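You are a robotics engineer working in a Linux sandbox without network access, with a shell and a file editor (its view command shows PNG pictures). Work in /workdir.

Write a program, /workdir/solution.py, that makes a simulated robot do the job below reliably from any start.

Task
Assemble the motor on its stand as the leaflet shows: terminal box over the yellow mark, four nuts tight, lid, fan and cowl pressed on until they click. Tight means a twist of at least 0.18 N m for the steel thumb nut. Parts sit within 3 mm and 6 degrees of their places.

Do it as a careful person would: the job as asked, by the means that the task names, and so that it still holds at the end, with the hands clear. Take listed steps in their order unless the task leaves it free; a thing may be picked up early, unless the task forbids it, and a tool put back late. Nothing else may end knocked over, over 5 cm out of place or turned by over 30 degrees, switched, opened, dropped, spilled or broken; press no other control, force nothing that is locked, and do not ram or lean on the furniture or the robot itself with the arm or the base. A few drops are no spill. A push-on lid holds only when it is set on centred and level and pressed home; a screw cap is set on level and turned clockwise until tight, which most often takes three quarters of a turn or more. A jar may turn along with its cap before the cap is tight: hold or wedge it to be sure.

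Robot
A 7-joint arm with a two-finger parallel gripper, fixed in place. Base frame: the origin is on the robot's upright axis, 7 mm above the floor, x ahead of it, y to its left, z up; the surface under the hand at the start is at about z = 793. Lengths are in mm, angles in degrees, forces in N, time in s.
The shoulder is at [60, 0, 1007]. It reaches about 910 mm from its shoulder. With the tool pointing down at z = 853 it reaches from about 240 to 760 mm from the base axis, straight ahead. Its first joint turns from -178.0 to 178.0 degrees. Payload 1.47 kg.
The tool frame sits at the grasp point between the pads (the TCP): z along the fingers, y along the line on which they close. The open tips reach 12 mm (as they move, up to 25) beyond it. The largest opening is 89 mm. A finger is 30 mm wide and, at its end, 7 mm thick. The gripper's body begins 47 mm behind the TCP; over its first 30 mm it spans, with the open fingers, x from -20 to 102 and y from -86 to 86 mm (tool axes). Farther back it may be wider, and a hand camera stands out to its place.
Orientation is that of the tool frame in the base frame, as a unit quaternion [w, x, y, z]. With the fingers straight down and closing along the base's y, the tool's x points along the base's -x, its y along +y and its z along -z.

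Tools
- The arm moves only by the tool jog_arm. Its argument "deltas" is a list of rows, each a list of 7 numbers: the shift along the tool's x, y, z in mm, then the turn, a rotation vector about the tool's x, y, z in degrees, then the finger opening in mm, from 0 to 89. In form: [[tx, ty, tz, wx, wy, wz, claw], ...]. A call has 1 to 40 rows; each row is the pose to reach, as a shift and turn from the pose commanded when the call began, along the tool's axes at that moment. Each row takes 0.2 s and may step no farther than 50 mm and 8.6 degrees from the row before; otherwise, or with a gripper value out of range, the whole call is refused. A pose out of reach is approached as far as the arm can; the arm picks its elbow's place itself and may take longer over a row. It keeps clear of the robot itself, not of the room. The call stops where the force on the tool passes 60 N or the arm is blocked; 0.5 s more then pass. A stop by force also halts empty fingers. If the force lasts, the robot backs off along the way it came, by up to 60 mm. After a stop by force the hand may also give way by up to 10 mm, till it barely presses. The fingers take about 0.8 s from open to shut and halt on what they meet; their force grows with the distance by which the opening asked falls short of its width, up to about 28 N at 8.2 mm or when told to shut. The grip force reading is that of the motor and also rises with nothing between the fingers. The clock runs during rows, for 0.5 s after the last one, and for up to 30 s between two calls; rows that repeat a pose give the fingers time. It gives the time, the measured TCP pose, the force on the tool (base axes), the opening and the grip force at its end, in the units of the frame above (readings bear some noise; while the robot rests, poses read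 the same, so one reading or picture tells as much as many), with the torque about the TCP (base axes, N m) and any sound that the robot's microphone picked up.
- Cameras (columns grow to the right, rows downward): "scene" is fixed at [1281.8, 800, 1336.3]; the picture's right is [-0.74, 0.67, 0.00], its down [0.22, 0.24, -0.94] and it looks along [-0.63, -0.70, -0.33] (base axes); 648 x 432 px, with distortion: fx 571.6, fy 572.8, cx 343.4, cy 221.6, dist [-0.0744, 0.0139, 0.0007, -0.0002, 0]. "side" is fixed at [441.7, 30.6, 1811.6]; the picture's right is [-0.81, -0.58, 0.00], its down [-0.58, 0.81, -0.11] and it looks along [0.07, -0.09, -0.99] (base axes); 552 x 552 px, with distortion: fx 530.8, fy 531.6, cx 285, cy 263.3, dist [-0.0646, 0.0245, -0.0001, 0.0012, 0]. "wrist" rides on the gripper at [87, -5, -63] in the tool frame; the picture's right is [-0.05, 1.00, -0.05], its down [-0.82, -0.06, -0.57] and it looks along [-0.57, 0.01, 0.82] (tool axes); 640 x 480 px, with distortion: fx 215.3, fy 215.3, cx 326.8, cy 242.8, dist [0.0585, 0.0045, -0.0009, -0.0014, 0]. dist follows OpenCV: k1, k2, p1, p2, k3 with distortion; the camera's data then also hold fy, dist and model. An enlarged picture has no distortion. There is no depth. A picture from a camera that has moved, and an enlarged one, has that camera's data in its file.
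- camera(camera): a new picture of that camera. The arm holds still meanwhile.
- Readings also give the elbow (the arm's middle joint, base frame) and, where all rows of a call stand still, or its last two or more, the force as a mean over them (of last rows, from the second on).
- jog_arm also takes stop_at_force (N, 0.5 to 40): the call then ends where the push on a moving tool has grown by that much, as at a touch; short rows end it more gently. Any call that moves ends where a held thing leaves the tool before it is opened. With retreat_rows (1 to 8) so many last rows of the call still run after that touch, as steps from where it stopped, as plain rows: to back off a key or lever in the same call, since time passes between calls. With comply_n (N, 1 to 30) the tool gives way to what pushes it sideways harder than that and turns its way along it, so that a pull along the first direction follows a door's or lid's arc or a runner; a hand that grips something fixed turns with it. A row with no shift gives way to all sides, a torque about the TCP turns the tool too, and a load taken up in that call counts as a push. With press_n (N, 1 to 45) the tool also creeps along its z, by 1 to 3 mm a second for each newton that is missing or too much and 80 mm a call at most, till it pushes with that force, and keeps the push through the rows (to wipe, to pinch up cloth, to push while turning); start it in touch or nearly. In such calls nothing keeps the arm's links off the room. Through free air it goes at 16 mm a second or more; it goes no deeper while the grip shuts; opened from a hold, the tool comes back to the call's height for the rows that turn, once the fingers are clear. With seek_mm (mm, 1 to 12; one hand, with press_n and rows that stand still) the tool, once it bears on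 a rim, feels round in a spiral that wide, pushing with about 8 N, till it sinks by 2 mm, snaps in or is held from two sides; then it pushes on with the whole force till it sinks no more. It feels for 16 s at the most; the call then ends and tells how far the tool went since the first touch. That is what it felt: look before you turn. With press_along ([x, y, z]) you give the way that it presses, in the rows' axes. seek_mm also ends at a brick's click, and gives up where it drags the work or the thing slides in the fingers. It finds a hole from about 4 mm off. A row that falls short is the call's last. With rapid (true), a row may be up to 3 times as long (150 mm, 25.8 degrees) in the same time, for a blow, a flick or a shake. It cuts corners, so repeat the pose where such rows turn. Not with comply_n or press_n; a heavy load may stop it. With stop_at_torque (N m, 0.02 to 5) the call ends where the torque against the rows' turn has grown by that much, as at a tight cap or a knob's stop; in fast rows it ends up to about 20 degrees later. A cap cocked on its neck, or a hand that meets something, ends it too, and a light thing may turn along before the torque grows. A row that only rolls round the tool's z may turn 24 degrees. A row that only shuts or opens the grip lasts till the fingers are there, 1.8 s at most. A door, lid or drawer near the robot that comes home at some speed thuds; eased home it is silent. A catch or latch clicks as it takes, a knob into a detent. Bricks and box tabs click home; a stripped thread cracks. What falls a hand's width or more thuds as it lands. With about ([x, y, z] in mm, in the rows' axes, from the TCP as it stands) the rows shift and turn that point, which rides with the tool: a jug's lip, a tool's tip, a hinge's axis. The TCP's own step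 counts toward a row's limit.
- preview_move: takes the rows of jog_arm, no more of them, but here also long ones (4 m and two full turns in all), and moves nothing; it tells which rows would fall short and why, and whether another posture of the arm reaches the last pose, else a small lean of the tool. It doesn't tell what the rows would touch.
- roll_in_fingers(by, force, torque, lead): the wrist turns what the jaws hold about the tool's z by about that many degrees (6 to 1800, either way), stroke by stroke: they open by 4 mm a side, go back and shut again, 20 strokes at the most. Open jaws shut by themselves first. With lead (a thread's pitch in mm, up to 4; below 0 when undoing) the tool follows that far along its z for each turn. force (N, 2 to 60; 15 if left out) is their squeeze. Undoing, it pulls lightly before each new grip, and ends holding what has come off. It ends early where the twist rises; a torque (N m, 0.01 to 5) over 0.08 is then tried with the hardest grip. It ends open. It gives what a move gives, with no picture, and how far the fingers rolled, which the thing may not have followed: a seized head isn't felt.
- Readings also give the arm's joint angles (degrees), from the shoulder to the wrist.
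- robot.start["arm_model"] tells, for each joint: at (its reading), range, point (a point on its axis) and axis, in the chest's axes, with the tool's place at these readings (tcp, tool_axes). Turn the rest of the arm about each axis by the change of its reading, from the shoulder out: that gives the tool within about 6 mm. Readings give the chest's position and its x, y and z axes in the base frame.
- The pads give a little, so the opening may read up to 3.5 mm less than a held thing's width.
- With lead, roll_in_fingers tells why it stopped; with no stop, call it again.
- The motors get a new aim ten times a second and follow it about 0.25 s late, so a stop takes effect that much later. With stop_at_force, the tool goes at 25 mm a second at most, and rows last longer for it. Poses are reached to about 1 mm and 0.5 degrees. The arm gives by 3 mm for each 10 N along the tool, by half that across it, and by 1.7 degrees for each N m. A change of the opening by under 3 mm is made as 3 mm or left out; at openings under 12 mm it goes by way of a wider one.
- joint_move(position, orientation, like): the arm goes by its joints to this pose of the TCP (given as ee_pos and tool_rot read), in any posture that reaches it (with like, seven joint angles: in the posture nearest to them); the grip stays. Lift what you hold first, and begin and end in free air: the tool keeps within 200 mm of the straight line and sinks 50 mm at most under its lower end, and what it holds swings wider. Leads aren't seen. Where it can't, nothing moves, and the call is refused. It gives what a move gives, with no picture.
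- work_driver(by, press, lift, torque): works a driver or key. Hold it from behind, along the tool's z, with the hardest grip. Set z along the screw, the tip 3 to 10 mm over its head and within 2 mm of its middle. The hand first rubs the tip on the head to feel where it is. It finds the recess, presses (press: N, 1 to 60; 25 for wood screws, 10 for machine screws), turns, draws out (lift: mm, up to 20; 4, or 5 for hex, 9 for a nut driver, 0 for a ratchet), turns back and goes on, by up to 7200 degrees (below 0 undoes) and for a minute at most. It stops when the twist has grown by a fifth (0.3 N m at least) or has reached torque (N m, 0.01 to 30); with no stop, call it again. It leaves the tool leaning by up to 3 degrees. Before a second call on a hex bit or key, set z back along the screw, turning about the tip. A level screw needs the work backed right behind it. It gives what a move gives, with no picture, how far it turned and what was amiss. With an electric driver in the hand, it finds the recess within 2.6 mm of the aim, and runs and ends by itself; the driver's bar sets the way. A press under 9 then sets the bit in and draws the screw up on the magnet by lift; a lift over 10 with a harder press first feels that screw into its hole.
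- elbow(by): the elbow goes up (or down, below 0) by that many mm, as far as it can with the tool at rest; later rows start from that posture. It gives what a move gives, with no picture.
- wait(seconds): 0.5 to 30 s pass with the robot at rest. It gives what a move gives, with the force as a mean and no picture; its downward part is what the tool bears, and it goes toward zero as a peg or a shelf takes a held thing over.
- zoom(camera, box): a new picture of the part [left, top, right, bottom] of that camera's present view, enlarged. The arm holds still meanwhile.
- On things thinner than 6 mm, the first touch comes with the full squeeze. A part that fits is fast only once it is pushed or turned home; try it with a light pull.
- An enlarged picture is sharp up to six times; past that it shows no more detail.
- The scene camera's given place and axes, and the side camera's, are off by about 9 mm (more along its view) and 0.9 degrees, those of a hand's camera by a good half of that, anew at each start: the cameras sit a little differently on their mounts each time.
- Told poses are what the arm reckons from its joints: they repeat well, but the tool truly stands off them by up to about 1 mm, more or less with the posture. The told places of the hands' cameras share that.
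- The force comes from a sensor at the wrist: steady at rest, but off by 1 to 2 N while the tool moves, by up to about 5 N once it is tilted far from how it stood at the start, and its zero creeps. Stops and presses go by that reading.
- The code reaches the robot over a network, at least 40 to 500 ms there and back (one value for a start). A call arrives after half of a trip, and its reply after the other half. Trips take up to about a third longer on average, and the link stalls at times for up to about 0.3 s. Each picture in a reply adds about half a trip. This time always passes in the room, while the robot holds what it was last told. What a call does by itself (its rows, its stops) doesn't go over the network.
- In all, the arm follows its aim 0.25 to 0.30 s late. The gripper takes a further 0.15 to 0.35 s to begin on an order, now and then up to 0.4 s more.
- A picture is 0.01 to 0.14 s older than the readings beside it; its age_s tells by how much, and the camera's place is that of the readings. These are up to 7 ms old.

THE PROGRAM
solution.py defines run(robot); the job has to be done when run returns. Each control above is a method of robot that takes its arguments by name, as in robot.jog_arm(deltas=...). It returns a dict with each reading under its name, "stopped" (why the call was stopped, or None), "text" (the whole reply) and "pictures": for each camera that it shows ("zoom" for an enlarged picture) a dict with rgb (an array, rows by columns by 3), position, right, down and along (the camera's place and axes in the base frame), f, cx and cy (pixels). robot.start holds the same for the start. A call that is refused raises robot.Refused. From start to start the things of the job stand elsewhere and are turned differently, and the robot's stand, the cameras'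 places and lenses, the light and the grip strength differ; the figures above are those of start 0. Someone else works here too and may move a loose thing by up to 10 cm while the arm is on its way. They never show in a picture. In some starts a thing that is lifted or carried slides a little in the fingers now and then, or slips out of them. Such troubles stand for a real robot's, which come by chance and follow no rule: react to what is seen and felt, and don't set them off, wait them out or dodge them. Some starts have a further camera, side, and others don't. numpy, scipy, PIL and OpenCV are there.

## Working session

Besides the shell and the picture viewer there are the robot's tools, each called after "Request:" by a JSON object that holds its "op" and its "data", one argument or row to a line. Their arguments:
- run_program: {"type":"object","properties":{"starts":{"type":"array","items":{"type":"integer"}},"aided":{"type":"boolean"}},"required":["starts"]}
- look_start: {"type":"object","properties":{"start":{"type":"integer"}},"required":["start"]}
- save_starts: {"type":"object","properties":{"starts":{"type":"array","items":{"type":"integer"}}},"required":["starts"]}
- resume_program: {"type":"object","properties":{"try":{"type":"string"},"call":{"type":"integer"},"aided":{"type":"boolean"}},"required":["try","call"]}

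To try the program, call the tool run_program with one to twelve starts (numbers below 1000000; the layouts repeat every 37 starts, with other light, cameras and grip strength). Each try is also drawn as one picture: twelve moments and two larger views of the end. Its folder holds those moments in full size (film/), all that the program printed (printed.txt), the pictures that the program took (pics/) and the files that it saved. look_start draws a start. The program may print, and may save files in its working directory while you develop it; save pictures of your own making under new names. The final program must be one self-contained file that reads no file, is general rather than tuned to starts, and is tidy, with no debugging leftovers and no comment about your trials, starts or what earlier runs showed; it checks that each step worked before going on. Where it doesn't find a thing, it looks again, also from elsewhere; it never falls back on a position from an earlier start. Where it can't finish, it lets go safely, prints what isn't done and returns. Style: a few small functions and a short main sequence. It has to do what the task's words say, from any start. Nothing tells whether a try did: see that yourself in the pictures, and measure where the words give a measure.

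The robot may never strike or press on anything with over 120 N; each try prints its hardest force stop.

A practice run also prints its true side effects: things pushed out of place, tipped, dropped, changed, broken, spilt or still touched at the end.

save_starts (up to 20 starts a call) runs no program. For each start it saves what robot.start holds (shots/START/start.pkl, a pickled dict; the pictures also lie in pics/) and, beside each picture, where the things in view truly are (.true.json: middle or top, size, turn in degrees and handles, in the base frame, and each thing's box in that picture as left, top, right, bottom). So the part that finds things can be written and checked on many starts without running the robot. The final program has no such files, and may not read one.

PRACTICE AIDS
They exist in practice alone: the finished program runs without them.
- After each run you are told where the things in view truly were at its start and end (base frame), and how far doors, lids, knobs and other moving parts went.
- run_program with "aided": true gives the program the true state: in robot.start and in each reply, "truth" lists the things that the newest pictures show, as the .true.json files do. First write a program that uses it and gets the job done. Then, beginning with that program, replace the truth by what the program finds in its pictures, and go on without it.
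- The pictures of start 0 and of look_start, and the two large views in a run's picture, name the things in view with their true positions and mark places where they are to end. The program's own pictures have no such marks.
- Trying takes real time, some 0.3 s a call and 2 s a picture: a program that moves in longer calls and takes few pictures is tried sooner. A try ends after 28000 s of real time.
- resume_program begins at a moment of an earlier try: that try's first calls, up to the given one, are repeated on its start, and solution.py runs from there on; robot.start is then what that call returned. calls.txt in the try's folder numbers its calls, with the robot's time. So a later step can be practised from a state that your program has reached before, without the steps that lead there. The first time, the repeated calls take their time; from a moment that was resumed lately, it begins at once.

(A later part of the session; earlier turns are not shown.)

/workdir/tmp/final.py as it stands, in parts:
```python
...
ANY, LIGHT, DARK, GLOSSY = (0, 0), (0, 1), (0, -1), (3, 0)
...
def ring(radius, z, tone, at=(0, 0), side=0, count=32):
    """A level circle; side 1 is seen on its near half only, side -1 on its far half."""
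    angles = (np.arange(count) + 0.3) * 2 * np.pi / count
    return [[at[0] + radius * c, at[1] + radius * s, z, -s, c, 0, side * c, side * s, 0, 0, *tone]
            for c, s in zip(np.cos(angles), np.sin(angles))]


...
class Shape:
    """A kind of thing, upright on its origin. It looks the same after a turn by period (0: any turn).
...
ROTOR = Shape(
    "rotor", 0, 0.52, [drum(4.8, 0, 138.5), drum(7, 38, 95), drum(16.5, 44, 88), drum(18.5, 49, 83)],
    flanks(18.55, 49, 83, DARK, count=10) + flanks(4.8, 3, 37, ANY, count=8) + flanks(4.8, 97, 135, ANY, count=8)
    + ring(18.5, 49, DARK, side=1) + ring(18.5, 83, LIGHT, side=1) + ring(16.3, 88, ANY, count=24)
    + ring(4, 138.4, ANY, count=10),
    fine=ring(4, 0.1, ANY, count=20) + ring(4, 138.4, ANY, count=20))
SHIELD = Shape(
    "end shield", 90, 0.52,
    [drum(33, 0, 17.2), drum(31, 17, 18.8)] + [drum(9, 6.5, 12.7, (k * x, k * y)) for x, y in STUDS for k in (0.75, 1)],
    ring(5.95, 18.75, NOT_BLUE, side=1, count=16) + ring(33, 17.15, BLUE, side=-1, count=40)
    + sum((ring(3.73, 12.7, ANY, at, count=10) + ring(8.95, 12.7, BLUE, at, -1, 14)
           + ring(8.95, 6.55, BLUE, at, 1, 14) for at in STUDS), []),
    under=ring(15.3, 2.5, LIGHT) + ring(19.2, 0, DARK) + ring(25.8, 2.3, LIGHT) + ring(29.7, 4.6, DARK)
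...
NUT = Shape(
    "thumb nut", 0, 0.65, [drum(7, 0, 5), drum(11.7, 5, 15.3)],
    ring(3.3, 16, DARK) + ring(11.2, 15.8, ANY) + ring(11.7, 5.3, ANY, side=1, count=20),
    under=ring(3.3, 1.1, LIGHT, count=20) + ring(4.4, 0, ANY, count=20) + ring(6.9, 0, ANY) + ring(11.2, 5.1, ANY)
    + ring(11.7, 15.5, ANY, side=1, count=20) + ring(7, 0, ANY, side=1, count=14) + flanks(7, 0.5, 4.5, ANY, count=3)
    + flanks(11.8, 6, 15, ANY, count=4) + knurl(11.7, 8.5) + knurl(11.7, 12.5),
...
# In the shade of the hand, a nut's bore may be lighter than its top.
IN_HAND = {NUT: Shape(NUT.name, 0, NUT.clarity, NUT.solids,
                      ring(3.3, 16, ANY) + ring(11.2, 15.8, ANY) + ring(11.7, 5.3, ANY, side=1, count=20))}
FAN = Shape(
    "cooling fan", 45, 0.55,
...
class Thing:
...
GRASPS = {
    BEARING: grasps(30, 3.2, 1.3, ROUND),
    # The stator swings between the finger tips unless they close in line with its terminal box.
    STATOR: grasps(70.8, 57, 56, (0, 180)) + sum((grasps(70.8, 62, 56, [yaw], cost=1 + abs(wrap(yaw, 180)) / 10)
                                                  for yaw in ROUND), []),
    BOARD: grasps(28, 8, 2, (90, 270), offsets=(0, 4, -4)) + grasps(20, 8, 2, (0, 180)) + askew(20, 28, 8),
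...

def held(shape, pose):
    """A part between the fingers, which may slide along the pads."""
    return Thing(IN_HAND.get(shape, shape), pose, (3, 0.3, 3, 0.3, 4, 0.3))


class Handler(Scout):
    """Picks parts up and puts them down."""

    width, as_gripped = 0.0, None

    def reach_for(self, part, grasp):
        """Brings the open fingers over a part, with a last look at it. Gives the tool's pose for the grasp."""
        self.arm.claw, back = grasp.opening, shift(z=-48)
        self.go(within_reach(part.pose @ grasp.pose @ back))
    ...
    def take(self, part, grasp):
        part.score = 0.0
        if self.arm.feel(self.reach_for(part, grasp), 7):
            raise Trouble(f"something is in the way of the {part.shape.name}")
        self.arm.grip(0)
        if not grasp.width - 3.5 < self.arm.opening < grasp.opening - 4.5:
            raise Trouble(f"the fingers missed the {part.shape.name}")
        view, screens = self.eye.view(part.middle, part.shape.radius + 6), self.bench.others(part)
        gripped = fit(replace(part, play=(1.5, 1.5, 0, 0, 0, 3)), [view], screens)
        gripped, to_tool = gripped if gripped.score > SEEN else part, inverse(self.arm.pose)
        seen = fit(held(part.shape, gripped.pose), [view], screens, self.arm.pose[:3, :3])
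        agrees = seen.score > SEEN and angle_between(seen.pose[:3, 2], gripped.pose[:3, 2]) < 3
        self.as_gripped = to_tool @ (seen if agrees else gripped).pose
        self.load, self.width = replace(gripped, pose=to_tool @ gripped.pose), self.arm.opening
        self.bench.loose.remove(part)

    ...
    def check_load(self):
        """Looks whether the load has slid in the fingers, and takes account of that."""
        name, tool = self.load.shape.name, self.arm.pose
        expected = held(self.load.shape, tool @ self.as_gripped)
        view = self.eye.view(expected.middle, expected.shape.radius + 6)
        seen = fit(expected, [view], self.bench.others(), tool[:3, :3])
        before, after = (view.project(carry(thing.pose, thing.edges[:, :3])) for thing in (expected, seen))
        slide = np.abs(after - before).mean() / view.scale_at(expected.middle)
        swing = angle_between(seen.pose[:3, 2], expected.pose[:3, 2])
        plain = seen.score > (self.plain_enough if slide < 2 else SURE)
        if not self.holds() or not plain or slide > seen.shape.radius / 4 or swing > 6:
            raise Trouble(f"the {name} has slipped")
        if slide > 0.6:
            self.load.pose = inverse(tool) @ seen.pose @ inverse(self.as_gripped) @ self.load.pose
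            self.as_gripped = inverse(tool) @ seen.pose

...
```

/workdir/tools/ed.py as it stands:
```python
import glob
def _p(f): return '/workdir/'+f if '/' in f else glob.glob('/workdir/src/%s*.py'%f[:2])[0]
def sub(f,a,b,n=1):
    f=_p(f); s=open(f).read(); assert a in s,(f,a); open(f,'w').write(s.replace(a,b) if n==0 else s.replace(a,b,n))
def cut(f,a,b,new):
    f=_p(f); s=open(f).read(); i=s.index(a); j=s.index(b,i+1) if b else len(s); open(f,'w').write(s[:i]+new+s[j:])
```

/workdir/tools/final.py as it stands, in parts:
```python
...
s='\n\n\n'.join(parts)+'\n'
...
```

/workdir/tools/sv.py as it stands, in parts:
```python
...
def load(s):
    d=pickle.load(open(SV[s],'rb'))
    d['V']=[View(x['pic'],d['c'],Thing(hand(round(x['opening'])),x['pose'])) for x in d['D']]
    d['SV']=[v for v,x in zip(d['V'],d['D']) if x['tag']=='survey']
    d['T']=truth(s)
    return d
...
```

```bash
cd /workdir && timeout 560 python3 tools/held.py 2>&1 | cut -c1-150 | sed -e 's/take //g; s/tight/t/g; s/_start/_/' | head -95; grep -n "slipped\|slid\|PLAN.*rotor\|took rotor" runs/052_start115/log.txt | head -30 | cut -c1-170
```

```text
045_21    222 w37 t -75 | 1.00 d0.2 chk 0.96 sw  0.1 t 0.96 | 0.89 d0.4 chk 0.96 sw  0.3 t 0.93
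045_22    213 w37 t -75 | 0.70 d0.4 chk 0.88 sw  0.5 t 0.80 | 0.78 d0.5 chk 0.94 sw  0.6 t 0.85
045_22    306 w37 t -65 | 0.77 d2.5 chk 0.82 sw  2.2 t 0.68 | 0.84 d2.8 chk 0.99 sw  2.1 t 0.80
045_27    267 w37 t -65 | 0.98 d8.5 chk 0.81 sw  1.0 t 0.74 | 0.60 d8.7 chk 0.93 sw  1.2 t 0.82
045_27    290 w37 t -55 | 0.99 d0.2 chk 0.99 sw  0.1 t 0.99 | 0.99 d0.5 chk 1.11 sw  0.1 t 1.10
045_32    197 w37 t  55 | 1.02 d0.1 chk 1.19 sw  0.2 t 1.19 | 0.91 d1.0 chk 1.09 sw  0.1 t 1.09
045_35    178 w 9 t  75 | 0.95 d1.0 chk 1.21 sw  1.8 t 0.99 | 0.93 d1.0 chk 1.15 sw  1.9 t 0.98
045_7     191 w37 t -55 | 0.75 d0.5 chk 0.90 sw  0.8 t 0.78 | 0.78 d0.4 chk 1.00 sw  1.4 t 0.93
045_8     224 w37 t -55 | 0.82 d0.0 chk 1.06 sw  0.0 t 1.06 | 0.87 d0.3 chk 1.01 sw  1.4 t 1.00
046_15    189 w37 t -65 | 0.48 d1.7 chk 1.00 sw  0.7 t 0.96 | 0.79 d3.2 chk 1.04 sw  1.6 t 0.87
046_18    219 w 9 t  75 | 1.11 d3.0 chk 1.20 sw  2.3 t 1.20 | 1.03 d3.6 chk 1.05 sw  0.1 t 1.05
046_19    175 w37 t -75 | 0.85 d0.3 chk 0.79 sw  0.7 t 0.77 | 0.85 d0.3 chk 0.76 sw  0.7 t 0.75
046_23    163 w37 t -65 | 0.90 d7.4 chk 0.66 sw  1.0 t 0.73 | 0.83 d3.0 chk 0.87 sw  1.7 t 0.82
046_23    255 w37 t -55 | 0.92 d0.2 chk 0.80 sw  0.6 t 0.88 | 0.96 d1.1 chk 0.96 sw  0.9 t 0.95
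046_24    163 w37 t -75 | 0.79 d1.3 chk 1.06 sw  0.3 t 1.06 | 0.85 d1.5 chk 1.05 sw  0.2 t 1.10
046_28    231 w37 t -75 | 0.54 d0.2 chk 0.96 sw  0.2 t 0.96 | 0.63 d0.3 chk 0.97 sw  0.2 t 0.97
046_30    202 w37 t  55 | 1.04 d0.5 chk 1.11 sw  0.4 t 0.73 | 0.88 d1.5 chk 1.04 sw  0.7 t 0.64
046_33    200 w37 t -75 | 0.69 d0.1 chk 0.75 sw  3.3 t 0.44 | 0.68 d0.2 chk 0.80 sw  3.5 t 0.58
046_34    198 w37 t -75 | 0.68 d0.2 chk 0.78 sw  0.1 t 0.71 | 0.69 d0.1 chk 0.80 sw  0.2 t 0.80
047_37    203 w37 t -65 | 1.00 d0.5 chk 0.55 sw  1.7 t 0.59 | 0.96 d3.0 chk 0.97 sw  6.3 t 0.52
047_38    165 w37 t -65 | 0.84 d0.4 chk 0.75 sw  0.3 t 0.69 | 0.86 d0.6 chk 0.85 sw  0.0 t 0.70
047_39    227 w37 t -75 | 0.74 d0.6 chk 0.79 sw  0.2 t 0.69 | 0.77 d0.9 chk 0.86 sw  0.4 t 0.75
047_41    199 w37 t -65 | 0.74 d1.1 chk 0.80 sw  3.0 t 0.37 | 0.95 d2.4 chk 0.96 sw  3.9 t 0.56
047_42    161 w37 t  45 | 1.20 d0.4 chk 1.14 sw  0.2 t 1.14 | 1.09 d0.6 chk 1.04 sw  0.1 t 1.03
047_43    266 w37 t -65 | 0.64 d4.9 chk 0.97 sw  0.4 t 0.95 | 0.82 d0.3 chk 1.01 sw  0.4 t 1.00
047_44    192 w37 t -55 | 0.13 d3.5 chk 0.20 sw  3.5 t 0.85 | 0.71 d0.5 chk 0.88 sw  3.5 t 0.83
047_49    182 w37 t  45 | 1.13 d0.9 chk 1.25 sw  0.0 t 1.24 | 1.06 d0.8 chk 1.10 sw  0.1 t 1.13
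047_53    215 w37 t -65 | 0.37 d2.4 chk 0.46 sw  4.8 t 0.46 | 0.79 d2.1 chk 0.91 sw  1.5 t 0.75
047_57    182 w37 t -75 | 0.73 d0.2 chk 1.01 sw  0.3 t 1.04 | 0.70 d0.2 chk 0.99 sw  0.5 t 0.99
047_66     66 w37 t  55 | 1.07 d0.7 chk 1.14 sw  0.3 t 1.13 | 0.95 d1.4 chk 1.06 sw  0.1 t 1.06
047_73    211 w37 t -55 | 1.00 d0.1 chk 1.12 sw  1.1 t 1.05 | 0.96 d1.2 chk 0.99 sw  0.2 t 0.98
049_45    261 w37 t -55 | 0.80 d0.4 chk 1.01 sw  0.3 t 0.98 | 0.75 d0.5 chk 0.98 sw  1.5 t 0.88
049_46    165 w37 t -55 | 0.87 d0.1 chk 1.04 sw  4.2 t 0.46 | 0.92 d0.8 chk 1.11 sw  4.6 t 0.44
049_47    190 w37 t -75 | 0.84 d0.2 chk 0.79 sw  0.0 t 0.76 | 0.87 d0.1 chk 0.78 sw  0.0 t 0.76
049_48    178 w37 t -75 | 0.61 d0.9 chk 0.85 sw  0.3 t 0.82 | 0.71 d3.4 chk 0.92 sw  1.0 t 0.79
049_50    188 w 9 t  75 | 1.17 d0.1 chk 1.23 sw  0.1 t 1.24 | 1.06 d0.1 chk 1.26 sw  4.3 t 1.18
049_52    191 w37 t -65 | 0.24 d4.8 chk 0.90 sw  0.4 t 0.89 | 0.39 d5.2 chk 1.02 sw  0.9 t 0.92
049_52    281 w37 t -55 | 0.91 d0.4 chk 1.10 sw  1.0 t 1.15 | 1.02 d0.0 chk 1.17 sw  0.8 t 1.13
049_54    221 w37 t  55 | 0.80 d0.4 chk 1.07 sw  3.5 t 1.17 | 0.78 d1.0 chk 0.99 sw  5.6 t 0.98
049_54    244 w37 t  55 | 0.90 d1.0 chk 0.99 sw  1.1 t 1.03 | 0.81 d0.8 chk 0.94 sw  0.3 t 0.95
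049_61    189 w37 t -75 | 0.84 d0.5 chk 0.96 sw  2.5 t 0.51 | 0.85 d0.6 chk 0.92 sw  2.5 t 0.51
049_62    235 w37 t  45 | 0.88 d0.9 chk 1.00 sw  2.5 t 0.86 | 0.88 d0.3 chk 0.84 sw  0.3 t 0.82
049_63    218 w37 t  55 | 0.68 d0.4 chk 0.95 sw  1.2 t 0.88 | 0.73 d1.0 chk 0.78 sw  0.3 t 0.87
049_75    229 w37 t -65 | 1.09 d9.6 chk 0.86 sw  3.1 t 0.37 | 0.63 d9.9 chk 0.89 sw  3.0 t 0.51
049_75    252 w37 t -65 | 0.78 d0.2 chk 0.59 sw  5.8 t 0.75 | 0.85 d1.1 chk 0.86 sw  0.1 t 0.75
049_75    273 w37 t -65 | 0.71 d2.8 chk 0.54 sw  3.6 t 0.41 | 0.90 d0.7 chk 0.85 sw  3.3 t 0.66
049_76    177 w37 t -75 | 0.73 d1.0 chk 0.64 sw  0.1 t 0.65 | 0.74 d1.4 chk 0.83 sw  0.4 t 0.76
051_103   249 w37 t  55 | 1.02 d0.1 chk 1.19 sw  0.1 t 1.18 | 0.93 d1.8 chk 1.01 sw  2.2 t 1.00
051_106   272 w37 t -55 | 0.53 d0.3 chk 1.03 sw  0.2 t 1.06 | 0.68 d0.0 chk 1.04 sw  0.6 t 0.94
051_109   180 w 9 t  75 | 1.04 d1.2 chk 1.36 sw  2.5 t 1.19 | 0.97 d1.2 chk 1.26 sw  2.5 t 1.07
052_112   163 w37 t -75 | 0.78 d0.8 chk 0.82 sw  0.3 t 0.85 | 0.81 d0.8 chk 0.82 sw  0.3 t 0.83
052_113   168 w37 t  55 | 0.95 d0.4 chk 0.98 sw  0.4 t 1.01 | 0.86 d1.1 chk 0.83 sw  1.5 t 0.84
052_114   199 w37 t -65 | 0.54 d1.9 chk 0.91 sw  0.8 t 0.90 | 0.73 d4.0 chk 1.03 sw  1.1 t 0.94
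052_115   160 w37 t -65 | 0.74 d1.2 chk -0.07 sw  5.4 t 0.41 | 0.95 d2.8 chk 0.74 sw  5.4 t 0.38
052_115   182 w37 t -55 | 0.93 d0.8 chk 0.41 sw  1.3 t 1.01 | 0.95 d0.7 chk 1.06 sw  0.4 t 1.08
052_115   203 w37 t -55 | 0.89 d0.6 chk 0.44 sw  1.3 t 1.02 | 0.91 d0.6 chk 1.01 sw  0.6 t 1.00
052_116   175 w37 t  45 | 1.17 d0.0 chk 1.06 sw  0.1 t 1.03 | 1.07 d0.3 chk 0.99 sw  0.1 t 0.96
052_117   165 w37 t -75 | 0.91 d0.2 chk 1.06 sw  0.1 t 1.06 | 0.86 d0.2 chk 1.03 sw  0.1 t 1.02
052_118   182 w37 t -55 | 0.79 d1.2 chk 1.01 sw  0.2 t 0.98 | 0.82 d1.0 chk 1.03 sw  0.2 t 1.05
052_118   205 w37 t -55 | 0.74 d0.5 chk 1.13 sw  0.1 t 1.13 | 0.87 d0.9 chk 1.06 sw  0.3 t 1.04
052_119   244 w37 t -55 | 0.87 d0.2 chk 1.02 sw  0.0 t 1.01 | 0.86 d0.3 chk 1.11 sw  0.4 t 1.11
052_120   183 w37 t -55 | 0.31 d1.1 chk 0.78 sw  0.4 t 0.83 | 0.67 d0.1 chk 1.00 sw  0.3 t 1.02
052_121   189 w37 t -75 | 0.67 d0.2 chk 0.81 sw  0.0 t 0.81 | 0.70 d0.1 chk 0.77 sw  0.0 t 0.79
052_122   226 w 9 t  75 | 1.11 d2.1 chk 1.10 sw  2.6 t 1.20 | 0.98 d2.2 chk 1.04 sw  2.7 t 1.03
052_123   184 w37 t  45 | 1.07 d0.1 chk 1.04 sw  0.1 t 1.05 | 1.01 d0.2 chk 0.95 sw  0.2 t 0.97
19:[50] slid 0.29 [ 0.1  -0.16  0.37 -0.   -0.22 -0.  ] opening 30.0
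37:[73] slid 0.47 [ 0.66  0.25 -0.21  0.07 -0.39  0.01] opening 70.8
59:[104] slid 0.21 [ 0.12  0.11 -0.24  1.62  0.02  0.  ] opening 28.1
78:[127] slid 0.32 [ 0.31 -0.16  0.13 -0.01  0.01  0.03] opening 40.0
96:[151] PLAN seat on stand rotor none
98:[151] PLAN seat on rotor holder rotor w 37 tilt -65 cost 13.3 r658 att [-23.  11.  64.] bend 90 -> r582 att [64.  9. 98.] bend 98 tip 0
102:[157] took rotor opening 37.2 off [-0.09  0.13  0.24 -0.21 -0.18  0.12]
104:[160] slid 5.00 [ 3.34 -0.27 -2.45 -0.2  -4.77 -0.01] opening 37.2
105:[160] TROUBLE step 6 call 160: the rotor has slipped <install put_on fetch stand_rotor_up put_on insert line_up check_load> 
112:[173] PLAN seat on stand rotor none
114:[173] PLAN seat on rotor holder rotor w 37 tilt -55 cost 12.7 r460 att [ 30.  18. -58.] bend 74 -> r572 att [ 44. -33.  53.] bend 49 tip 0
118:[179] took rotor opening 36.4 off [ 0.93  0.19 -0.33  0.07  0.04  0.09]
120:[182] slid 1.37 [-3.74 -0.31  0.89 -0.1   2.25 -0.  ] opening 36.4
121:[182] TROUBLE step 6 call 182: the rotor has slipped <install put_on fetch stand_rotor_up put_on insert line_up check_load> 
128:[194] PLAN seat on stand rotor none
130:[194] PLAN seat on rotor holder rotor w 37 tilt -55 cost 12.7 r462 att [ 30.  18. -59.] bend 74 -> r572 att [ 44. -33.  53.] bend 49 tip 0
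134:[200] took rotor opening 36.4 off [ 1.08  0.35 -0.26 -0.29 -0.05 -0.28]
136:[203] slid 0.62 [-0.73  0.08  0.42  0.01  0.09  0.  ] opening 36.4
146:[215] PLAN seat on stand rotor w 9.6 tilt 0 cost 0.2 r581 att [ 0.  0. -2.] bend 66 -> r549 att [-0. -0. 10.] bend 65 tip 0
150:[221] took rotor opening 9.6 off [-0.32  0.1  -0.09  0.    0.15  0.02]
152:[224] slid 0.31 [-0.33  0.45 -0.19  0.    0.05 -0.  ] opening 9.6
164:[238] PLAN seat on rotor ball bearing w 30 tilt 0 cost 3.7 r403 att [-0. -0. 44.] bend 38 -> r549 att [ -0.   0. -80.] bend 64 tip 0
170:[246] TROUBLE step 7 call 246: a part slipped out of the fingers <install put_on insert line_up go follow send> , -160.0]
180:[255] PLAN seat on rotor ball bearing w 30 tilt 10 cost 8.3 r432 att [ -3.  -9. 161.] bend 25 -> r549 att [-10.  -2. 100.] bend 62 tip 0
186:[267] slid 0.63 [-0.01  0.25 -0.55 -0.09  0.1   0.  ] opening 30.0
209:[299] slid 0.29 [ 0.04  0.15  0.27  0.02  0.05 -0.03] opening 66.0
228:[322] slid 0.53 [ 0.29 -0.27 -0.31 -0.02 -0.07 -0.  ] opening 23.6
246:[374] slid 0.28 [ 0.11  0.48  0.    0.41 -0.12  0.  ] opening 23.2
264:[425] slid 0.13 [-0.37  0.32 -0.5  -0.13 -0.21  0.  ] opening 24.0
282:[478] slid 0.25 [-0.4   0.68 -0.61  0.35  0.39 -0.  ] opening 23.2
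```

```bash
cd /workdir && rm -rf src_v3 && cp -r src src_v3 && cat > tmp/e.py <<'EOF'
exec(open('/workdir/tools/ed.py').read())
sub('20','''    fine=ring(4, 0.1, ANY, count=20) + ring(4, 138.4, ANY, count=20))
''','''    fine=ring(4, 0.1, ANY, count=20) + ring(4, 138.4, ANY, count=20))
ROTOR_END_ON = Shape(
    ROTOR.name, 0, ROTOR.clarity, ROTOR.solids,
    ROTOR.bold[:, :12].tolist() + ring(4, 138.4, ANY, count=14) + ring(4.8, 137.4, ANY, side=-1, count=20)
    + ring(7, 95, ANY, count=14) + ring(16.3, 88, ANY, count=17) + ring(18.5, 83, ANY, side=-1),
    fine=ring(4, 138.4, ANY, count=20))
''')
cut('20','IN_HAND = {NUT','FAN = Shape(','''NUT_IN_SHADE = Shape(
    NUT.name, 0, NUT.clarity, NUT.solids,
    ring(3.3, 16, ANY) + ring(11.2, 15.8, ANY) + ring(11.7, 5.3, ANY, side=1, count=20))
''')
cut('60','def held(shape, pose):','class Handler','''def held(shape, pose, tool):
    """A part as it looks between the fingers, where it may slide along the pads."""
    if shape is ROTOR and pose[:3, 2] @ tool[:3, 0] > 0.6:
        shape = ROTOR_END_ON
    return Thing(NUT_IN_SHADE if shape is NUT else shape, pose, (3, 0.3, 3, 0.3, 4, 0.3))


''')
sub('60','held(part.shape, gripped.pose)','held(part.shape, gripped.pose, self.arm.pose)')
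sub('60','held(self.load.shape, tool @ self.as_gripped)','held(self.load.shape, tool @ self.as_gripped, tool)')
EOF
python3 tmp/e.py && grep -n "held(" src/*.py tools/*.py dev/* 2>/dev/null | head; python3 tools/final.py && python3 -c "
import solution as s, numpy as np
for g in s.GRASPS[s.ROTOR][:1]+[g for g in s.GRASPS[s.ROTOR] if g.width==37][:22]:
    print(g.tilt, s.held(s.ROTOR,np.eye(4),g.pose).shape is s.ROTOR_END_ON, end='; ')
print(s.ROTOR_END_ON.bold.shape, s.ROTOR.bold.shape)
" && sed -n 1,60p solution.py
```

```text
src/60_handler.py:165:def held(shape, pose, tool):
src/60_handler.py:198:        seen = fit(held(part.shape, gripped.pose, self.arm.pose), [view], screens, self.arm.pose[:3, :3])
src/60_handler.py:216:        expected = held(self.load.shape, tool @ self.as_gripped, tool)
1695 lines
0 False; 30 False; 45 False; 55 False; 65 False; 75 False; 85 False; 95 False; 105 False; 115 False; 125 False; 135 False; -30 False; -45 True; -55 True; -65 True; -75 True; -85 True; -95 True; -105 True; -115 True; -125 True; -135 True; (247, 13) (150, 13)
"""Assembles the motor on its stand, in the order of the leaflet.

Things are found by matching their edges in the wrist camera's pictures. Poses are 4 x 4 matrices in
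the base frame; lengths are in mm, angles in degrees, forces in N.
"""
from contextlib import suppress
from dataclasses import dataclass, replace
from functools import lru_cache, partial
from itertools import product

import cv2
import numpy as np
from scipy.spatial.transform import Rotation


class Trouble(Exception):
    """A step did not go as it should."""


# ---------------------------------------------------------------- poses

UP = np.array([0.0, 0.0, 1.0])


def motion(six):
    """The pose for a shift followed by a rotation vector, or a stack of them."""
    six = np.array(six, float)
    pose = np.zeros(six.shape[:-1] + (4, 4))
    pose[..., :3, :3] = Rotation.from_rotvec(six[..., 3:], degrees=True).as_matrix()
    pose[..., :3, 3], pose[..., 3, 3] = six[..., :3], 1
    return pose


def six_of(pose):
    return np.r_[pose[:3, 3], Rotation.from_matrix(pose[:3, :3]).as_rotvec(degrees=True)]


def shift(x=0.0, y=0.0, z=0.0):
    return motion([x, y, z, 0, 0, 0])


def turn(x=0.0, y=0.0, z=0.0):
    return motion([0, 0, 0, x, y, z])


def inverse(pose):
    return np.linalg.inv(pose)


def carry(pose, points):
    return np.asarray(points, float) @ pose[:3, :3].T + pose[:3, 3]


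def about(point, change):
    """The change, made about a point instead of the origin."""
    return shift(*point) @ change @ shift(*-np.asarray(point, float))


def norm(vectors):
    return np.sqrt(np.sum(np.square(vectors), axis=-1))
```

Request:
{"op": "run_program", "data": {
  "starts": [124,125,126,127,128,129,130,131,132,133,134,135],
  "aided": false
}}

```text
start 124: the program ran to its end; ended at 1939 s after 846 calls; force stops 0; side effects: none; picture: runs/053_start124/film.png
truly, at the start (base frame, mm): ball bearing middle [491.0, 636.0, 797.0], turned -99.0 degrees; ball bearing middle [364.0, 328.0, 797.0], turned -144.0 degrees; stator middle [563.0, 465.0, 833.0], turned -98.0 degrees; rotor middle [423.0, 494.0, 811.0], turned -40.0 degrees; end shield middle [408.0, 152.0, 802.0], turned -95.0 degrees; terminal board middle [414.0, 235.0, 803.0], turned -117.0 degrees; steel thumb nut middle [331.0, 273.0, 801.0], turned -14.0 degrees; steel thumb nut middle [305.0, 386.0, 801.0], turned 68.0 degrees; steel thumb nut middle [589.0, 247.0, 801.0], turned -79.0 degrees; steel thumb nut middle [337.0, 215.0, 801.0], turned -19.0 degrees; terminal box lid middle [404.0, 646.0, 806.0], turned -132.0 degrees; cooling fan middle [288.0, 140.0, 805.0], turned 73.0 degrees; fan cowl middle [552.0, 88.0, 812.0], turned -80.0 degrees; motor stand middle [499.0, 331.0, 865.0], turned -106.0 degrees; leaflet middle [785.0, 229.0, 925.0], turned -89.0 degrees
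truly, at the end (base frame, mm): ball bearing middle [499.0, 331.0, 913.0], turned -113.0 degrees; stator middle [483.0, 335.0, 881.0], turned -106.0 degrees; rotor middle [499.0, 331.0, 884.0], turned -136.0 degrees; end shield middle [499.0, 331.0, 923.0], turned -16.0 degrees; steel thumb nut middle [524.0, 285.0, 935.0], turned 75.0 degrees; steel thumb nut middle [474.0, 376.0, 935.0], turned -152.0 degrees; steel thumb nut middle [545.0, 356.0, 935.0], turned 158.0 degrees; steel thumb nut middle [454.0, 305.0, 935.0], turned 115.0 degrees; terminal box lid middle [448.0, 345.0, 900.0], turned -106.0 degrees; cooling fan middle [499.0, 331.0, 948.0], turned 90.0 degrees; fan cowl middle [499.0, 331.0, 947.0], turned -17.0 degrees; motor stand middle [499.0, 330.0, 865.0], turned -106.0 degrees; leaflet middle [785.0, 229.0, 925.0], turned -89.0 degrees
Setback: the rotor does not go onto its seat.

start 125: the program ran to its end; ended at 1847 s after 793 calls; force stops 0; side effects: none; picture: runs/053_start125/film.png
truly, at the start (base frame, mm): ball bearing middle [550.0, 559.0, 807.0], turned 178.0 degrees; ball bearing middle [409.0, 546.0, 807.0], turned -180.0 degrees; stator middle [513.0, 467.0, 842.0], turned -6.0 degrees; rotor middle [678.0, 222.0, 821.0], turned -152.0 degrees; end shield middle [406.0, 123.0, 812.0], turned 6.0 degrees; terminal board middle [372.0, 343.0, 813.0], turned 24.0 degrees; steel thumb nut middle [329.0, 302.0, 810.0], turned 12.0 degrees; steel thumb nut middle [355.0, 250.0, 810.0], turned 138.0 degrees; steel thumb nut middle [396.0, 463.0, 810.0], turned 162.0 degrees; steel thumb nut middle [360.0, 554.0, 810.0], turned -12.0 degrees; terminal box lid middle [333.0, 447.0, 815.0], turned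 3.0 degrees; cooling fan middle [642.0, 320.0, 814.0], turned -78.0 degrees; fan cowl middle [529.0, 70.0, 822.0], turned -98.0 degrees
truly, at the end (base frame, mm): ball bearing middle [504.0, 273.0, 858.0], turned 75.0 degrees; ball bearing middle [505.0, 273.0, 923.0], turned -149.0 degrees; stator middle [488.0, 276.0, 890.0], turned -100.0 degrees; rotor middle [505.0, 273.0, 893.0], turned -4.0 degrees; end shield middle [505.0, 273.0, 933.0], turned -9.0 degrees; terminal board middle [453.0, 282.0, 907.0], turned -99.0 degrees; steel thumb nut middle [535.0, 231.0, 944.0], turned 105.0 degrees; steel thumb nut middle [473.0, 314.0, 944.0], turned -93.0 degrees; steel thumb nut middle [462.0, 242.0, 944.0], turned -93.0 degrees; steel thumb nut middle [546.0, 303.0, 944.0], turned 131.0 degrees; terminal box lid middle [453.0, 282.0, 910.0], turned -100.0 degrees; cooling fan middle [505.0, 273.0, 958.0], turned -82.0 degrees; fan cowl middle [505.0, 273.0, 956.0], turned -117.0 degrees; motor stand middle [504.0, 273.0, 874.0], turned -99.0 degrees; leaflet middle [804.0, 249.0, 935.0], turned -90.0 degrees
Setback: something is in the way of the ball bearing.

start 126: the program ran to its end; ended at 2006 s after 992 calls; force stops 0; side effects: none; picture: runs/053_start126/film.png
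truly, at the start (base frame, mm): ball bearing middle [518.0, 458.0, 811.0], turned 54.0 degrees; ball bearing middle [197.0, 375.0, 811.0], turned 11.0 degrees; stator middle [303.0, 543.0, 847.0], turned 101.0 degrees; rotor middle [346.0, 430.0, 826.0], turned 11.0 degrees; end shield middle [507.0, 226.0, 816.0], turned 42.0 degrees; terminal board middle [481.0, 74.0, 818.0], turned -142.0 degrees; steel thumb nut middle [219.0, 311.0, 815.0], turned -179.0 degrees; steel thumb nut middle [257.0, 263.0, 815.0], turned -68.0 degrees; steel thumb nut middle [72.0, 364.0, 815.0], turned 138.0 degrees; steel thumb nut middle [438.0, 26.0, 815.0], turned 148.0 degrees; terminal box lid middle [679.0, 260.0, 820.0], turned -3.0 degrees; cooling fan middle [275.0, 194.0, 819.0], turned 28.0 degrees; fan cowl middle [574.0, 140.0, 827.0], turned 29.0 degrees; motor stand middle [430.0, 356.0, 879.0], turned -50.0 degrees; leaflet middle [649.0, 555.0, 940.0], turned -34.0 degrees; dusting brush middle [325.0, 711.0, 815.0], turned -67.0 degrees
truly, at the end (base frame, mm): ball bearing middle [431.0, 356.0, 927.0], turned 96.0 degrees; ball bearing middle [430.0, 356.0, 862.0], turned -9.0 degrees; stator middle [418.0, 346.0, 895.0], turned -51.0 degrees; rotor middle [431.0, 357.0, 898.0], turned -71.0 degrees; end shield middle [431.0, 357.0, 937.0], turned 40.0 degrees; terminal board middle [389.0, 324.0, 912.0], turned -52.0 degrees; steel thumb nut middle [425.0, 304.0, 949.0], turned -64.0 degrees; steel thumb nut middle [482.0, 351.0, 949.0], turned 26.0 degrees; steel thumb nut middle [378.0, 361.0, 949.0], turned -113.0 degrees; steel thumb nut middle [435.0, 408.0, 949.0], turned -41.0 degrees; terminal box lid middle [389.0, 323.0, 914.0], turned -51.0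 degrees; cooling fan middle [431.0, 357.0, 963.0], turned 25.0 degrees; fan cowl middle [431.0, 357.0, 961.0], turned 57.0 degrees; motor stand middle [430.0, 356.0, 879.0], turned -51.0 degrees; leaflet middle [649.0, 555.0, 940.0], turned -34.0 degrees

start 127: the program ran to its end; ended at 1757 s after 747 calls; force stops 0; side effects: none; picture: runs/053_start127/film.png
truly, at the start (base frame, mm): ball bearing middle [327.0, 422.0, 796.0], turned 97.0 degrees; ball bearing middle [536.0, 424.0, 796.0], turned -84.0 degrees; stator middle [447.0, 511.0, 832.0], turned 84.0 degrees; rotor middle [606.0, 375.0, 810.0], turned 105.0 degrees; end shield middle [406.0, 113.0, 801.0], turned -71.0 degrees; terminal board middle [500.0, 146.0, 802.0], turned 131.0 degrees; steel thumb nut middle [337.0, 200.0, 800.0], turned 105.0 degrees; steel thumb nut middle [257.0, 218.0, 800.0], turned -28.0 degrees; steel thumb nut middle [454.0, 383.0, 800.0], turned -178.0 degrees; steel thumb nut middle [352.0, 349.0, 800.0], turned 23.0 degrees; terminal box lid middle [324.0, 258.0, 805.0], turned 132.0 degrees; cooling fan middle [282.0, 69.0, 804.0], turned -23.0 degrees; fan cowl middle [552.0, 33.0, 811.0], turned 175.0 degrees; motor stand middle [457.0, 269.0, 864.0], turned -96.0 degrees
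truly, at the end (base frame, mm): ball bearing middle [457.0, 269.0, 912.0], turned 82.0 degrees; ball bearing middle [457.0, 270.0, 847.0], turned -129.0 degrees; stator middle [440.0, 271.0, 880.0], turned -98.0 degrees; rotor middle [457.0, 269.0, 883.0], turned -153.0 degrees; end shield middle [457.0, 269.0, 922.0], turned -96.0 degrees; terminal board middle [405.0, 276.0, 896.0], turned 81.0 degrees; steel thumb nut middle [424.0, 310.0, 934.0], turned -51.0 degrees; steel thumb nut middle [489.0, 229.0, 934.0], turned 76.0 degrees; steel thumb nut middle [416.0, 236.0, 934.0], turned -41.0 degrees; steel thumb nut middle [497.0, 302.0, 934.0], turned 136.0 degrees; terminal box lid middle [405.0, 276.0, 900.0], turned -98.0 degrees; cooling fan middle [457.0, 269.0, 947.0], turned -21.0 degrees; fan cowl middle [457.0, 269.0, 946.0], turned 172.0 degrees; motor stand middle [456.0, 269.0, 864.0], turned -96.0 degrees; leaflet middle [762.0, 266.0, 924.0], turned -92.0 degrees

start 128: the program ran to its end; ended at 1677 s after 744 calls; force stops 0; side effects: none; picture: runs/053_start128/film.png
truly, at the start (base frame, mm): ball bearing middle [351.0, 498.0, 796.0], turned 39.0 degrees; ball bearing middle [636.0, 323.0, 796.0], turned 24.0 degrees; stator middle [624.0, 525.0, 831.0], turned -141.0 degrees; rotor middle [424.0, 269.0, 809.0], turned 113.0 degrees; end shield middle [486.0, 129.0, 801.0], turned -156.0 degrees; terminal board middle [493.0, 487.0, 802.0], turned 98.0 degrees; steel thumb nut middle [339.0, 543.0, 799.0], turned 61.0 degrees; steel thumb nut middle [299.0, 232.0, 799.0], turned 85.0 degrees; steel thumb nut middle [342.0, 262.0, 799.0], turned -169.0 degrees; steel thumb nut middle [324.0, 417.0, 799.0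], turned -106.0 degrees; terminal box lid middle [436.0, 612.0, 804.0], turned -37.0 degrees; cooling fan middle [648.0, 157.0, 803.0], turned -58.0 degrees; fan cowl middle [341.0, 180.0, 811.0], turned 104.0 degrees; motor stand middle [460.0, 368.0, 863.0], turned -88.0 degrees
truly, at the end (base frame, mm): ball bearing middle [460.0, 368.0, 912.0], turned -13.0 degrees; ball bearing middle [461.0, 368.0, 847.0], turned -1.0 degrees; stator middle [444.0, 368.0, 879.0], turned -88.0 degrees; rotor middle [460.0, 369.0, 882.0], turned -76.0 degrees; end shield middle [460.0, 368.0, 922.0], turned -179.0 degrees; terminal board middle [408.0, 367.0, 896.0], turned 92.0 degrees; steel thumb nut middle [496.0, 406.0, 933.0], turned 179.0 degrees; steel thumb nut middle [425.0, 330.0, 933.0], turned 159.0 degrees; steel thumb nut middle [423.0, 403.0, 933.0], turned 14.0 degrees; steel thumb nut middle [498.0, 332.0, 933.0], turned -2.0 degrees; terminal box lid middle [408.0, 367.0, 898.0], turned -88.0 degrees; cooling fan middle [460.0, 369.0, 947.0], turned -28.0 degrees; fan cowl middle [460.0, 368.0, 945.0], turned 68.0 degrees; motor stand middle [460.0, 368.0, 863.0], turned -88.0 degrees; leaflet middle [839.0, 378.0, 924.0], turned -84.0 degrees

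start 129: the program ran to its end; ended at 1559 s after 735 calls; force stops 0; side effects: none; picture: runs/053_start129/film.png
truly, at the start (base frame, mm): ball bearing middle [51.0, 642.0, 796.0], turned -162.0 degrees; ball bearing middle [137.0, 351.0, 796.0], turned 57.0 degrees; stator middle [217.0, 564.0, 832.0], turned -166.0 degrees; rotor middle [298.0, 290.0, 810.0], turned 173.0 degrees; end shield middle [426.0, 343.0, 801.0], turned 85.0 degrees; terminal board middle [177.0, 443.0, 802.0], turned 58.0 degrees; steel thumb nut middle [190.0, 693.0, 800.0], turned 163.0 degrees; steel thumb nut middle [245.0, 348.0, 800.0], turned -53.0 degrees; steel thumb nut middle [375.0, 641.0, 800.0], turned -15.0 degrees; steel thumb nut middle [418.0, 531.0, 800.0], turned 113.0 degrees; terminal box lid middle [65.0, 460.0, 805.0], turned 9.0 degrees; cooling fan middle [375.0, 171.0, 804.0], turned 9.0 degrees; fan cowl middle [561.0, 407.0, 811.0], turned -81.0 degrees; motor stand middle [324.0, 466.0, 864.0], turned -42.0 degrees; leaflet middle [563.0, 641.0, 924.0], turned -43.0 degrees
truly, at the end (base frame, mm): ball bearing middle [324.0, 466.0, 847.0], turned 161.0 degrees; ball bearing middle [324.0, 465.0, 912.0], turned -15.0 degrees; stator middle [313.0, 453.0, 880.0], turned -42.0 degrees; rotor middle [324.0, 466.0, 883.0], turned 167.0 degrees; end shield middle [324.0, 465.0, 922.0], turned 47.0 degrees; terminal board middle [289.0, 427.0, 896.0], turned -43.0 degrees; steel thumb nut middle [272.0, 463.0, 934.0], turned -55.0 degrees; steel thumb nut middle [321.0, 518.0, 934.0], turned 138.0 degrees; steel thumb nut middle [327.0, 414.0, 934.0], turned 66.0 degrees; steel thumb nut middle [376.0, 468.0, 934.0],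 turned -88.0 degrees; terminal box lid middle [289.0, 427.0, 899.0], turned -42.0 degrees; cooling fan middle [324.0, 466.0, 947.0], turned 33.0 degrees; fan cowl middle [324.0, 465.0, 946.0], turned -49.0 degrees; motor stand middle [324.0, 466.0, 864.0], turned -42.0 degrees; leaflet middle [563.0, 641.0, 924.0], turned -43.0 degrees

start 130: the program ran to its end; ended at 1657 s after 736 calls; force stops 0; side effects: none; picture: runs/053_start130/film.png
truly, at the start (base frame, mm): ball bearing middle [588.0, 288.0, 811.0], turned 74.0 degrees; ball bearing middle [594.0, 500.0, 811.0], turned 159.0 degrees; stator middle [509.0, 532.0, 846.0], turned -9.0 degrees; rotor middle [725.0, 32.0, 825.0], turned -9.0 degrees; end shield middle [500.0, -4.0, 816.0], turned -163.0 degrees; terminal board middle [450.0, 214.0, 817.0], turned 35.0 degrees; steel thumb nut middle [575.0, 373.0, 814.0], turned -28.0 degrees; steel thumb nut middle [416.0, 110.0, 814.0], turned 11.0 degrees; steel thumb nut middle [692.0, 143.0, 814.0], turned -156.0 degrees; steel thumb nut middle [442.0, 381.0, 814.0], turned 160.0 degrees; terminal box lid middle [457.0, 300.0, 819.0], turned 27.0 degrees; cooling fan middle [370.0, -8.0, 818.0], turned 160.0 degrees; fan cowl middle [642.0, -83.0, 826.0], turned 175.0 degrees; motor stand middle [570.0, 163.0, 878.0], turned -97.0 degrees
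truly, at the end (base frame, mm): ball bearing middle [570.0, 162.0, 862.0], turned 45.0 degrees; ball bearing middle [570.0, 162.0, 927.0], turned 104.0 degrees; stator middle [553.0, 164.0, 894.0], turned -97.0 degrees; rotor middle [570.0, 162.0, 897.0], turned -56.0 degrees; end shield middle [570.0, 162.0, 937.0], turned 173.0 degrees; terminal board middle [518.0, 168.0, 911.0], turned -97.0 degrees; steel thumb nut middle [602.0, 121.0, 948.0], turned 75.0 degrees; steel thumb nut middle [529.0, 130.0, 948.0], turned 174.0 degrees; steel thumb nut middle [538.0, 203.0, 948.0], turned -6.0 degrees; steel thumb nut middle [611.0, 194.0, 948.0], turned -90.0 degrees; terminal box lid middle [517.0, 168.0, 913.0], turned -97.0 degrees; cooling fan middle [570.0, 162.0, 962.0], turned -172.0 degrees; fan cowl middle [570.0, 162.0, 960.0], turned 171.0 degrees; motor stand middle [570.0, 162.0, 878.0], turned -97.0 degrees; leaflet middle [898.0, 137.0, 939.0], turned -93.0 degrees

start 131: the program ran to its end; ended at 1941 s after 734 calls; force stops 0; side effects: none; picture: runs/053_start131/film.png
truly, at the start (base frame, mm): ball bearing middle [233.0, 360.0, 803.0], turned 63.0 degrees; ball bearing middle [567.0, 390.0, 803.0], turned 78.0 degrees; stator middle [502.0, 683.0, 838.0], turned -147.0 degrees; rotor middle [348.0, 579.0, 817.0], turned 101.0 degrees; end shield middle [424.0, 276.0, 808.0], turned 144.0 degrees; terminal board middle [216.0, 649.0, 809.0], turned -45.0 degrees; steel thumb nut middle [393.0, 630.0, 806.0], turned 68.0 degrees; steel thumb nut middle [255.0, 501.0, 806.0], turned 117.0 degrees; steel thumb nut middle [316.0, 688.0, 806.0], turned 67.0 degrees; steel thumb nut middle [284.0, 313.0, 806.0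], turned -97.0 degrees; terminal box lid middle [299.0, 379.0, 811.0], turned -18.0 degrees; cooling fan middle [312.0, 195.0, 810.0], turned -101.0 degrees; fan cowl middle [564.0, 215.0, 818.0], turned 45.0 degrees; motor stand middle [468.0, 482.0, 870.0], turned -28.0 degrees
truly, at the end (base frame, mm): ball bearing middle [468.0, 482.0, 919.0], turned 23.0 degrees; ball bearing middle [468.0, 482.0, 854.0], turned 98.0 degrees; stator middle [460.0, 467.0, 886.0], turned -28.0 degrees; rotor middle [468.0, 482.0, 889.0], turned -177.0 degrees; end shield middle [468.0, 483.0, 929.0], turned 152.0 degrees; terminal board middle [443.0, 436.0, 903.0], turned -28.0 degrees; steel thumb nut middle [453.0, 532.0, 940.0], turned -168.0 degrees; steel thumb nut middle [518.0, 497.0, 940.0], turned 129.0 degrees; steel thumb nut middle [418.0, 467.0, 940.0], turned -167.0 degrees; steel thumb nut middle [483.0, 432.0, 940.0], turned 22.0 degrees; terminal box lid middle [443.0, 435.0, 905.0], turned -28.0 degrees; cooling fan middle [468.0, 482.0, 954.0], turned -88.0 degrees; fan cowl middle [468.0, 483.0, 952.0], turned 84.0 degrees; motor stand middle [468.0, 482.0, 870.0], turned -28.0 degrees; leaflet middle [731.0, 453.0, 931.0], turned -84.0 degrees

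start 132: the program ran to its end; ended at 1738 s after 720 calls; force stops 0; side effects: none; picture: runs/053_start132/film.png
truly, at the start (base frame, mm): ball bearing middle [300.0, 535.0, 797.0], turned 103.0 degrees; ball bearing middle [389.0, 383.0, 797.0], turned 155.0 degrees; stator middle [490.0, 595.0, 833.0], turned 21.0 degrees; rotor middle [674.0, 268.0, 812.0], turned -156.0 degrees; end shield middle [427.0, 248.0, 802.0], turned -13.0 degrees; terminal board middle [438.0, 501.0, 804.0], turned 2.0 degrees; steel thumb nut middle [471.0, 164.0, 801.0], turned 162.0 degrees; steel thumb nut middle [317.0, 451.0, 801.0], turned -41.0 degrees; steel thumb nut middle [373.0, 550.0, 801.0], turned -169.0 degrees; steel thumb nut middle [333.0, 217.0, 801.0], turned 178.0 degrees; terminal box lid middle [393.0, 151.0, 806.0], turned -99.0 degrees; cooling fan middle [339.0, 293.0, 805.0], turned -164.0 degrees; fan cowl middle [587.0, 183.0, 813.0], turned -110.0 degrees
truly, at the end (base frame, mm): ball bearing middle [533.0, 379.0, 913.0], turned 94.0 degrees; ball bearing middle [533.0, 379.0, 848.0], turned 157.0 degrees; stator middle [520.0, 390.0, 881.0], turned -129.0 degrees; rotor middle [533.0, 379.0, 884.0], turned -137.0 degrees; end shield middle [533.0, 379.0, 923.0], turned -39.0 degrees; terminal board middle [492.0, 413.0, 898.0], turned -129.0 degrees; steel thumb nut middle [538.0, 328.0, 935.0], turned -58.0 degrees; steel thumb nut middle [527.0, 431.0, 935.0], turned 87.0 degrees; steel thumb nut middle [481.0, 374.0, 935.0], turned -45.0 degrees; steel thumb nut middle [584.0, 385.0, 935.0], turned -50.0 degrees; terminal box lid middle [492.0, 412.0, 900.0], turned -129.0 degrees; cooling fan middle [533.0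, 379.0, 949.0], turned -145.0 degrees; fan cowl middle [533.0, 379.0, 947.0], turned -82.0 degrees; motor stand middle [533.0, 379.0, 865.0], turned -129.0 degrees; leaflet middle [814.0, 458.0, 926.0], turned -87.0 degrees

start 133: the program ran to its end; ended at 2136 s after 949 calls; force stops 0; side effects: none; picture: runs/053_start133/film.png
truly, at the start (base frame, mm): ball bearing middle [428.0, 551.0, 810.0], turned -23.0 degrees; ball bearing middle [589.0, 557.0, 810.0], turned 14.0 degrees; stator middle [490.0, 688.0, 846.0], turned -3.0 degrees; rotor middle [673.0, 317.0, 825.0], turned 43.0 degrees; end shield middle [462.0, 241.0, 815.0], turned 17.0 degrees; terminal board middle [666.0, 508.0, 817.0], turned 168.0 degrees; steel thumb nut middle [551.0, 172.0, 814.0], turned -41.0 degrees; steel thumb nut middle [377.0, 420.0, 814.0], turned 155.0 degrees; steel thumb nut middle [323.0, 450.0, 814.0], turned 154.0 degrees; steel thumb nut middle [317.0, 566.0, 814.0], turned -45.0 degrees; terminal box lid middle [371.0, 238.0, 819.0], turned 0.0 degrees; cooling fan middle [355.0, 644.0, 818.0], turned 84.0 degrees; fan cowl middle [709.0, 207.0, 826.0], turned 108.0 degrees
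truly, at the end (base frame, mm): ball bearing middle [518.0, 434.0, 926.0], turned -11.0 degrees; ball bearing middle [518.0, 434.0, 861.0], turned 49.0 degrees; stator middle [502.0, 439.0, 894.0], turned -106.0 degrees; rotor middle [518.0, 434.0, 897.0], turned -179.0 degrees; end shield middle [518.0, 435.0, 936.0], turned 75.0 degrees; terminal board middle [467.0, 449.0, 911.0], turned 74.0 degrees; steel thumb nut middle [563.0, 460.0, 948.0], turned 26.0 degrees; steel thumb nut middle [473.0, 408.0, 948.0], turned -97.0 degrees; steel thumb nut middle [492.0, 479.0, 948.0], turned -70.0 degrees; steel thumb nut middle [544.0, 389.0, 948.0], turned 57.0 degrees; terminal box lid middle [467.0, 448.0, 913.0], turned -105.0 degrees; cooling fan middle [518.0, 434.0, 962.0], turned 76.0 degrees; fan cowl middle [518.0, 435.0, 960.0], turned 127.0 degrees; motor stand middle [518.0, 434.0, 878.0], turned -105.0 degrees; leaflet middle [865.0, 408.0, 939.0], turned -92.0 degrees
Setback: the thumb nut does not go onto its seat.

start 134: the program ran to its end; ended at 1755 s after 719 calls; force stops 0; side effects: none; picture: runs/053_start134/film.png
truly, at the start (base frame, mm): ball bearing middle [255.0, 345.0, 813.0], turned -127.0 degrees; ball bearing middle [133.0, 483.0, 813.0], turned -83.0 degrees; stator middle [307.0, 564.0, 848.0], turned 11.0 degrees; rotor middle [493.0, 436.0, 827.0], turned 178.0 degrees; end shield middle [511.0, 142.0, 818.0], turned -69.0 degrees; terminal board middle [291.0, 290.0, 819.0], turned -5.0 degrees; steel thumb nut middle [445.0, 532.0, 816.0], turned 19.0 degrees; steel thumb nut middle [358.0, 436.0, 816.0], turned -42.0 degrees; steel thumb nut middle [198.0, 376.0, 816.0], turned -146.0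 degrees; steel thumb nut middle [278.0, 203.0, 816.0], turned 8.0 degrees; terminal box lid middle [405.0, 88.0, 821.0], turned -144.0 degrees; cooling fan middle [382.0, 209.0, 820.0], turned -34.0 degrees; fan cowl middle [639.0, 269.0, 828.0], turned -48.0 degrees; motor stand middle [406.0, 346.0, 880.0], turned -43.0 degrees
truly, at the end (base frame, mm): ball bearing middle [406.0, 346.0, 864.0], turned -147.0 degrees; ball bearing middle [405.0, 346.0, 929.0], turned -169.0 degrees; stator middle [395.0, 334.0, 896.0], turned -44.0 degrees; rotor middle [406.0, 346.0, 899.0], turned 34.0 degrees; end shield middle [406.0, 347.0, 939.0], turned -43.0 degrees; terminal board middle [370.0, 309.0, 913.0], turned -44.0 degrees; steel thumb nut middle [405.0, 398.0, 950.0], turned 118.0 degrees; steel thumb nut middle [407.0, 294.0, 950.0], turned 1.0 degrees; steel thumb nut middle [458.0, 347.0, 950.0], turned -57.0 degrees; steel thumb nut middle [354.0, 345.0, 950.0], turned -172.0 degrees; terminal box lid middle [370.0, 308.0, 915.0], turned -44.0 degrees; cooling fan middle [406.0, 346.0, 964.0], turned -28.0 degrees; fan cowl middle [406.0, 347.0, 962.0], turned -31.0 degrees; motor stand middle [406.0, 346.0, 880.0], turned -44.0 degrees; leaflet middle [622.0, 590.0, 941.0], turned -48.0 degrees

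start 135: the program ran to its end; ended at 495 s after 184 calls; force stops 0; side effects: none; picture: runs/053_start135/film.png
truly, at the start (base frame, mm): ball bearing middle [329.0, 299.0, 796.0], turned -14.0 degrees; ball bearing middle [274.0, 603.0, 796.0], turned -26.0 degrees; stator middle [440.0, 607.0, 831.0], turned -136.0 degrees; rotor middle [411.0, 506.0, 810.0], turned 59.0 degrees; end shield middle [430.0, 212.0, 801.0], turned -50.0 degrees; terminal board middle [313.0, 348.0, 802.0], turned -149.0 degrees; steel thumb nut middle [355.0, 332.0, 799.0], turned 99.0 degrees; steel thumb nut middle [329.0, 426.0, 799.0], turned -99.0 degrees; steel thumb nut middle [265.0, 99.0, 799.0], turned 57.0 degrees; steel thumb nut middle [319.0, 676.0, 799.0], turned -101.0 degrees; terminal box lid middle [293.0, 550.0, 804.0], turned 169.0 degrees; cooling fan middle [307.0, 207.0, 803.0], turned -28.0 degrees; fan cowl middle [556.0, 165.0, 811.0], turned 32.0 degrees
truly, at the end (base frame, mm): ball bearing middle [329.0, 299.0, 796.0], turned -14.0 degrees; ball bearing middle [520.0, 357.0, 847.0], turned -71.0 degrees; stator middle [511.0, 371.0, 879.0], turned -145.0 degrees; rotor middle [411.0, 506.0, 810.0], turned 59.0 degrees; end shield middle [430.0, 212.0, 801.0], turned -50.0 degrees; terminal board middle [313.0, 348.0, 802.0], turned -149.0 degrees; steel thumb nut middle [355.0, 332.0, 799.0], turned 99.0 degrees; steel thumb nut middle [329.0, 426.0, 799.0], turned -99.0 degrees; steel thumb nut middle [265.0, 99.0, 799.0], turned 57.0 degrees; steel thumb nut middle [319.0, 676.0, 799.0], turned -101.0 degrees; terminal box lid middle [293.0, 550.0, 804.0], turned 169.0 degrees; cooling fan middle [307.0, 207.0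, 803.0], turned -28.0 degrees; fan cowl middle [556.0, 165.0, 811.0], turned 32.0 degrees; motor stand middle [521.0, 357.0, 863.0], turned -146.0 degrees
Setback: the terminal board has been moved.
Setback: the terminal board has been moved.
Setback: the terminal board has been moved.
Setback: the terminal board has been moved.
Setback: the terminal board has been moved.
Setback: the terminal board has been moved.
Setback: the terminal board has been moved.
Setback: the terminal board has been moved.
Setback: the terminal board has been moved.
Setback: the terminal board has been moved.
Stopped because the terminal board has been moved. Not done: terminal board, terminal box lid, rotor, ball bearing, end shield, thumb nut, thumb nut, thumb nut, thumb nut, tightening the nuts, cooling fan, fan cowl
```

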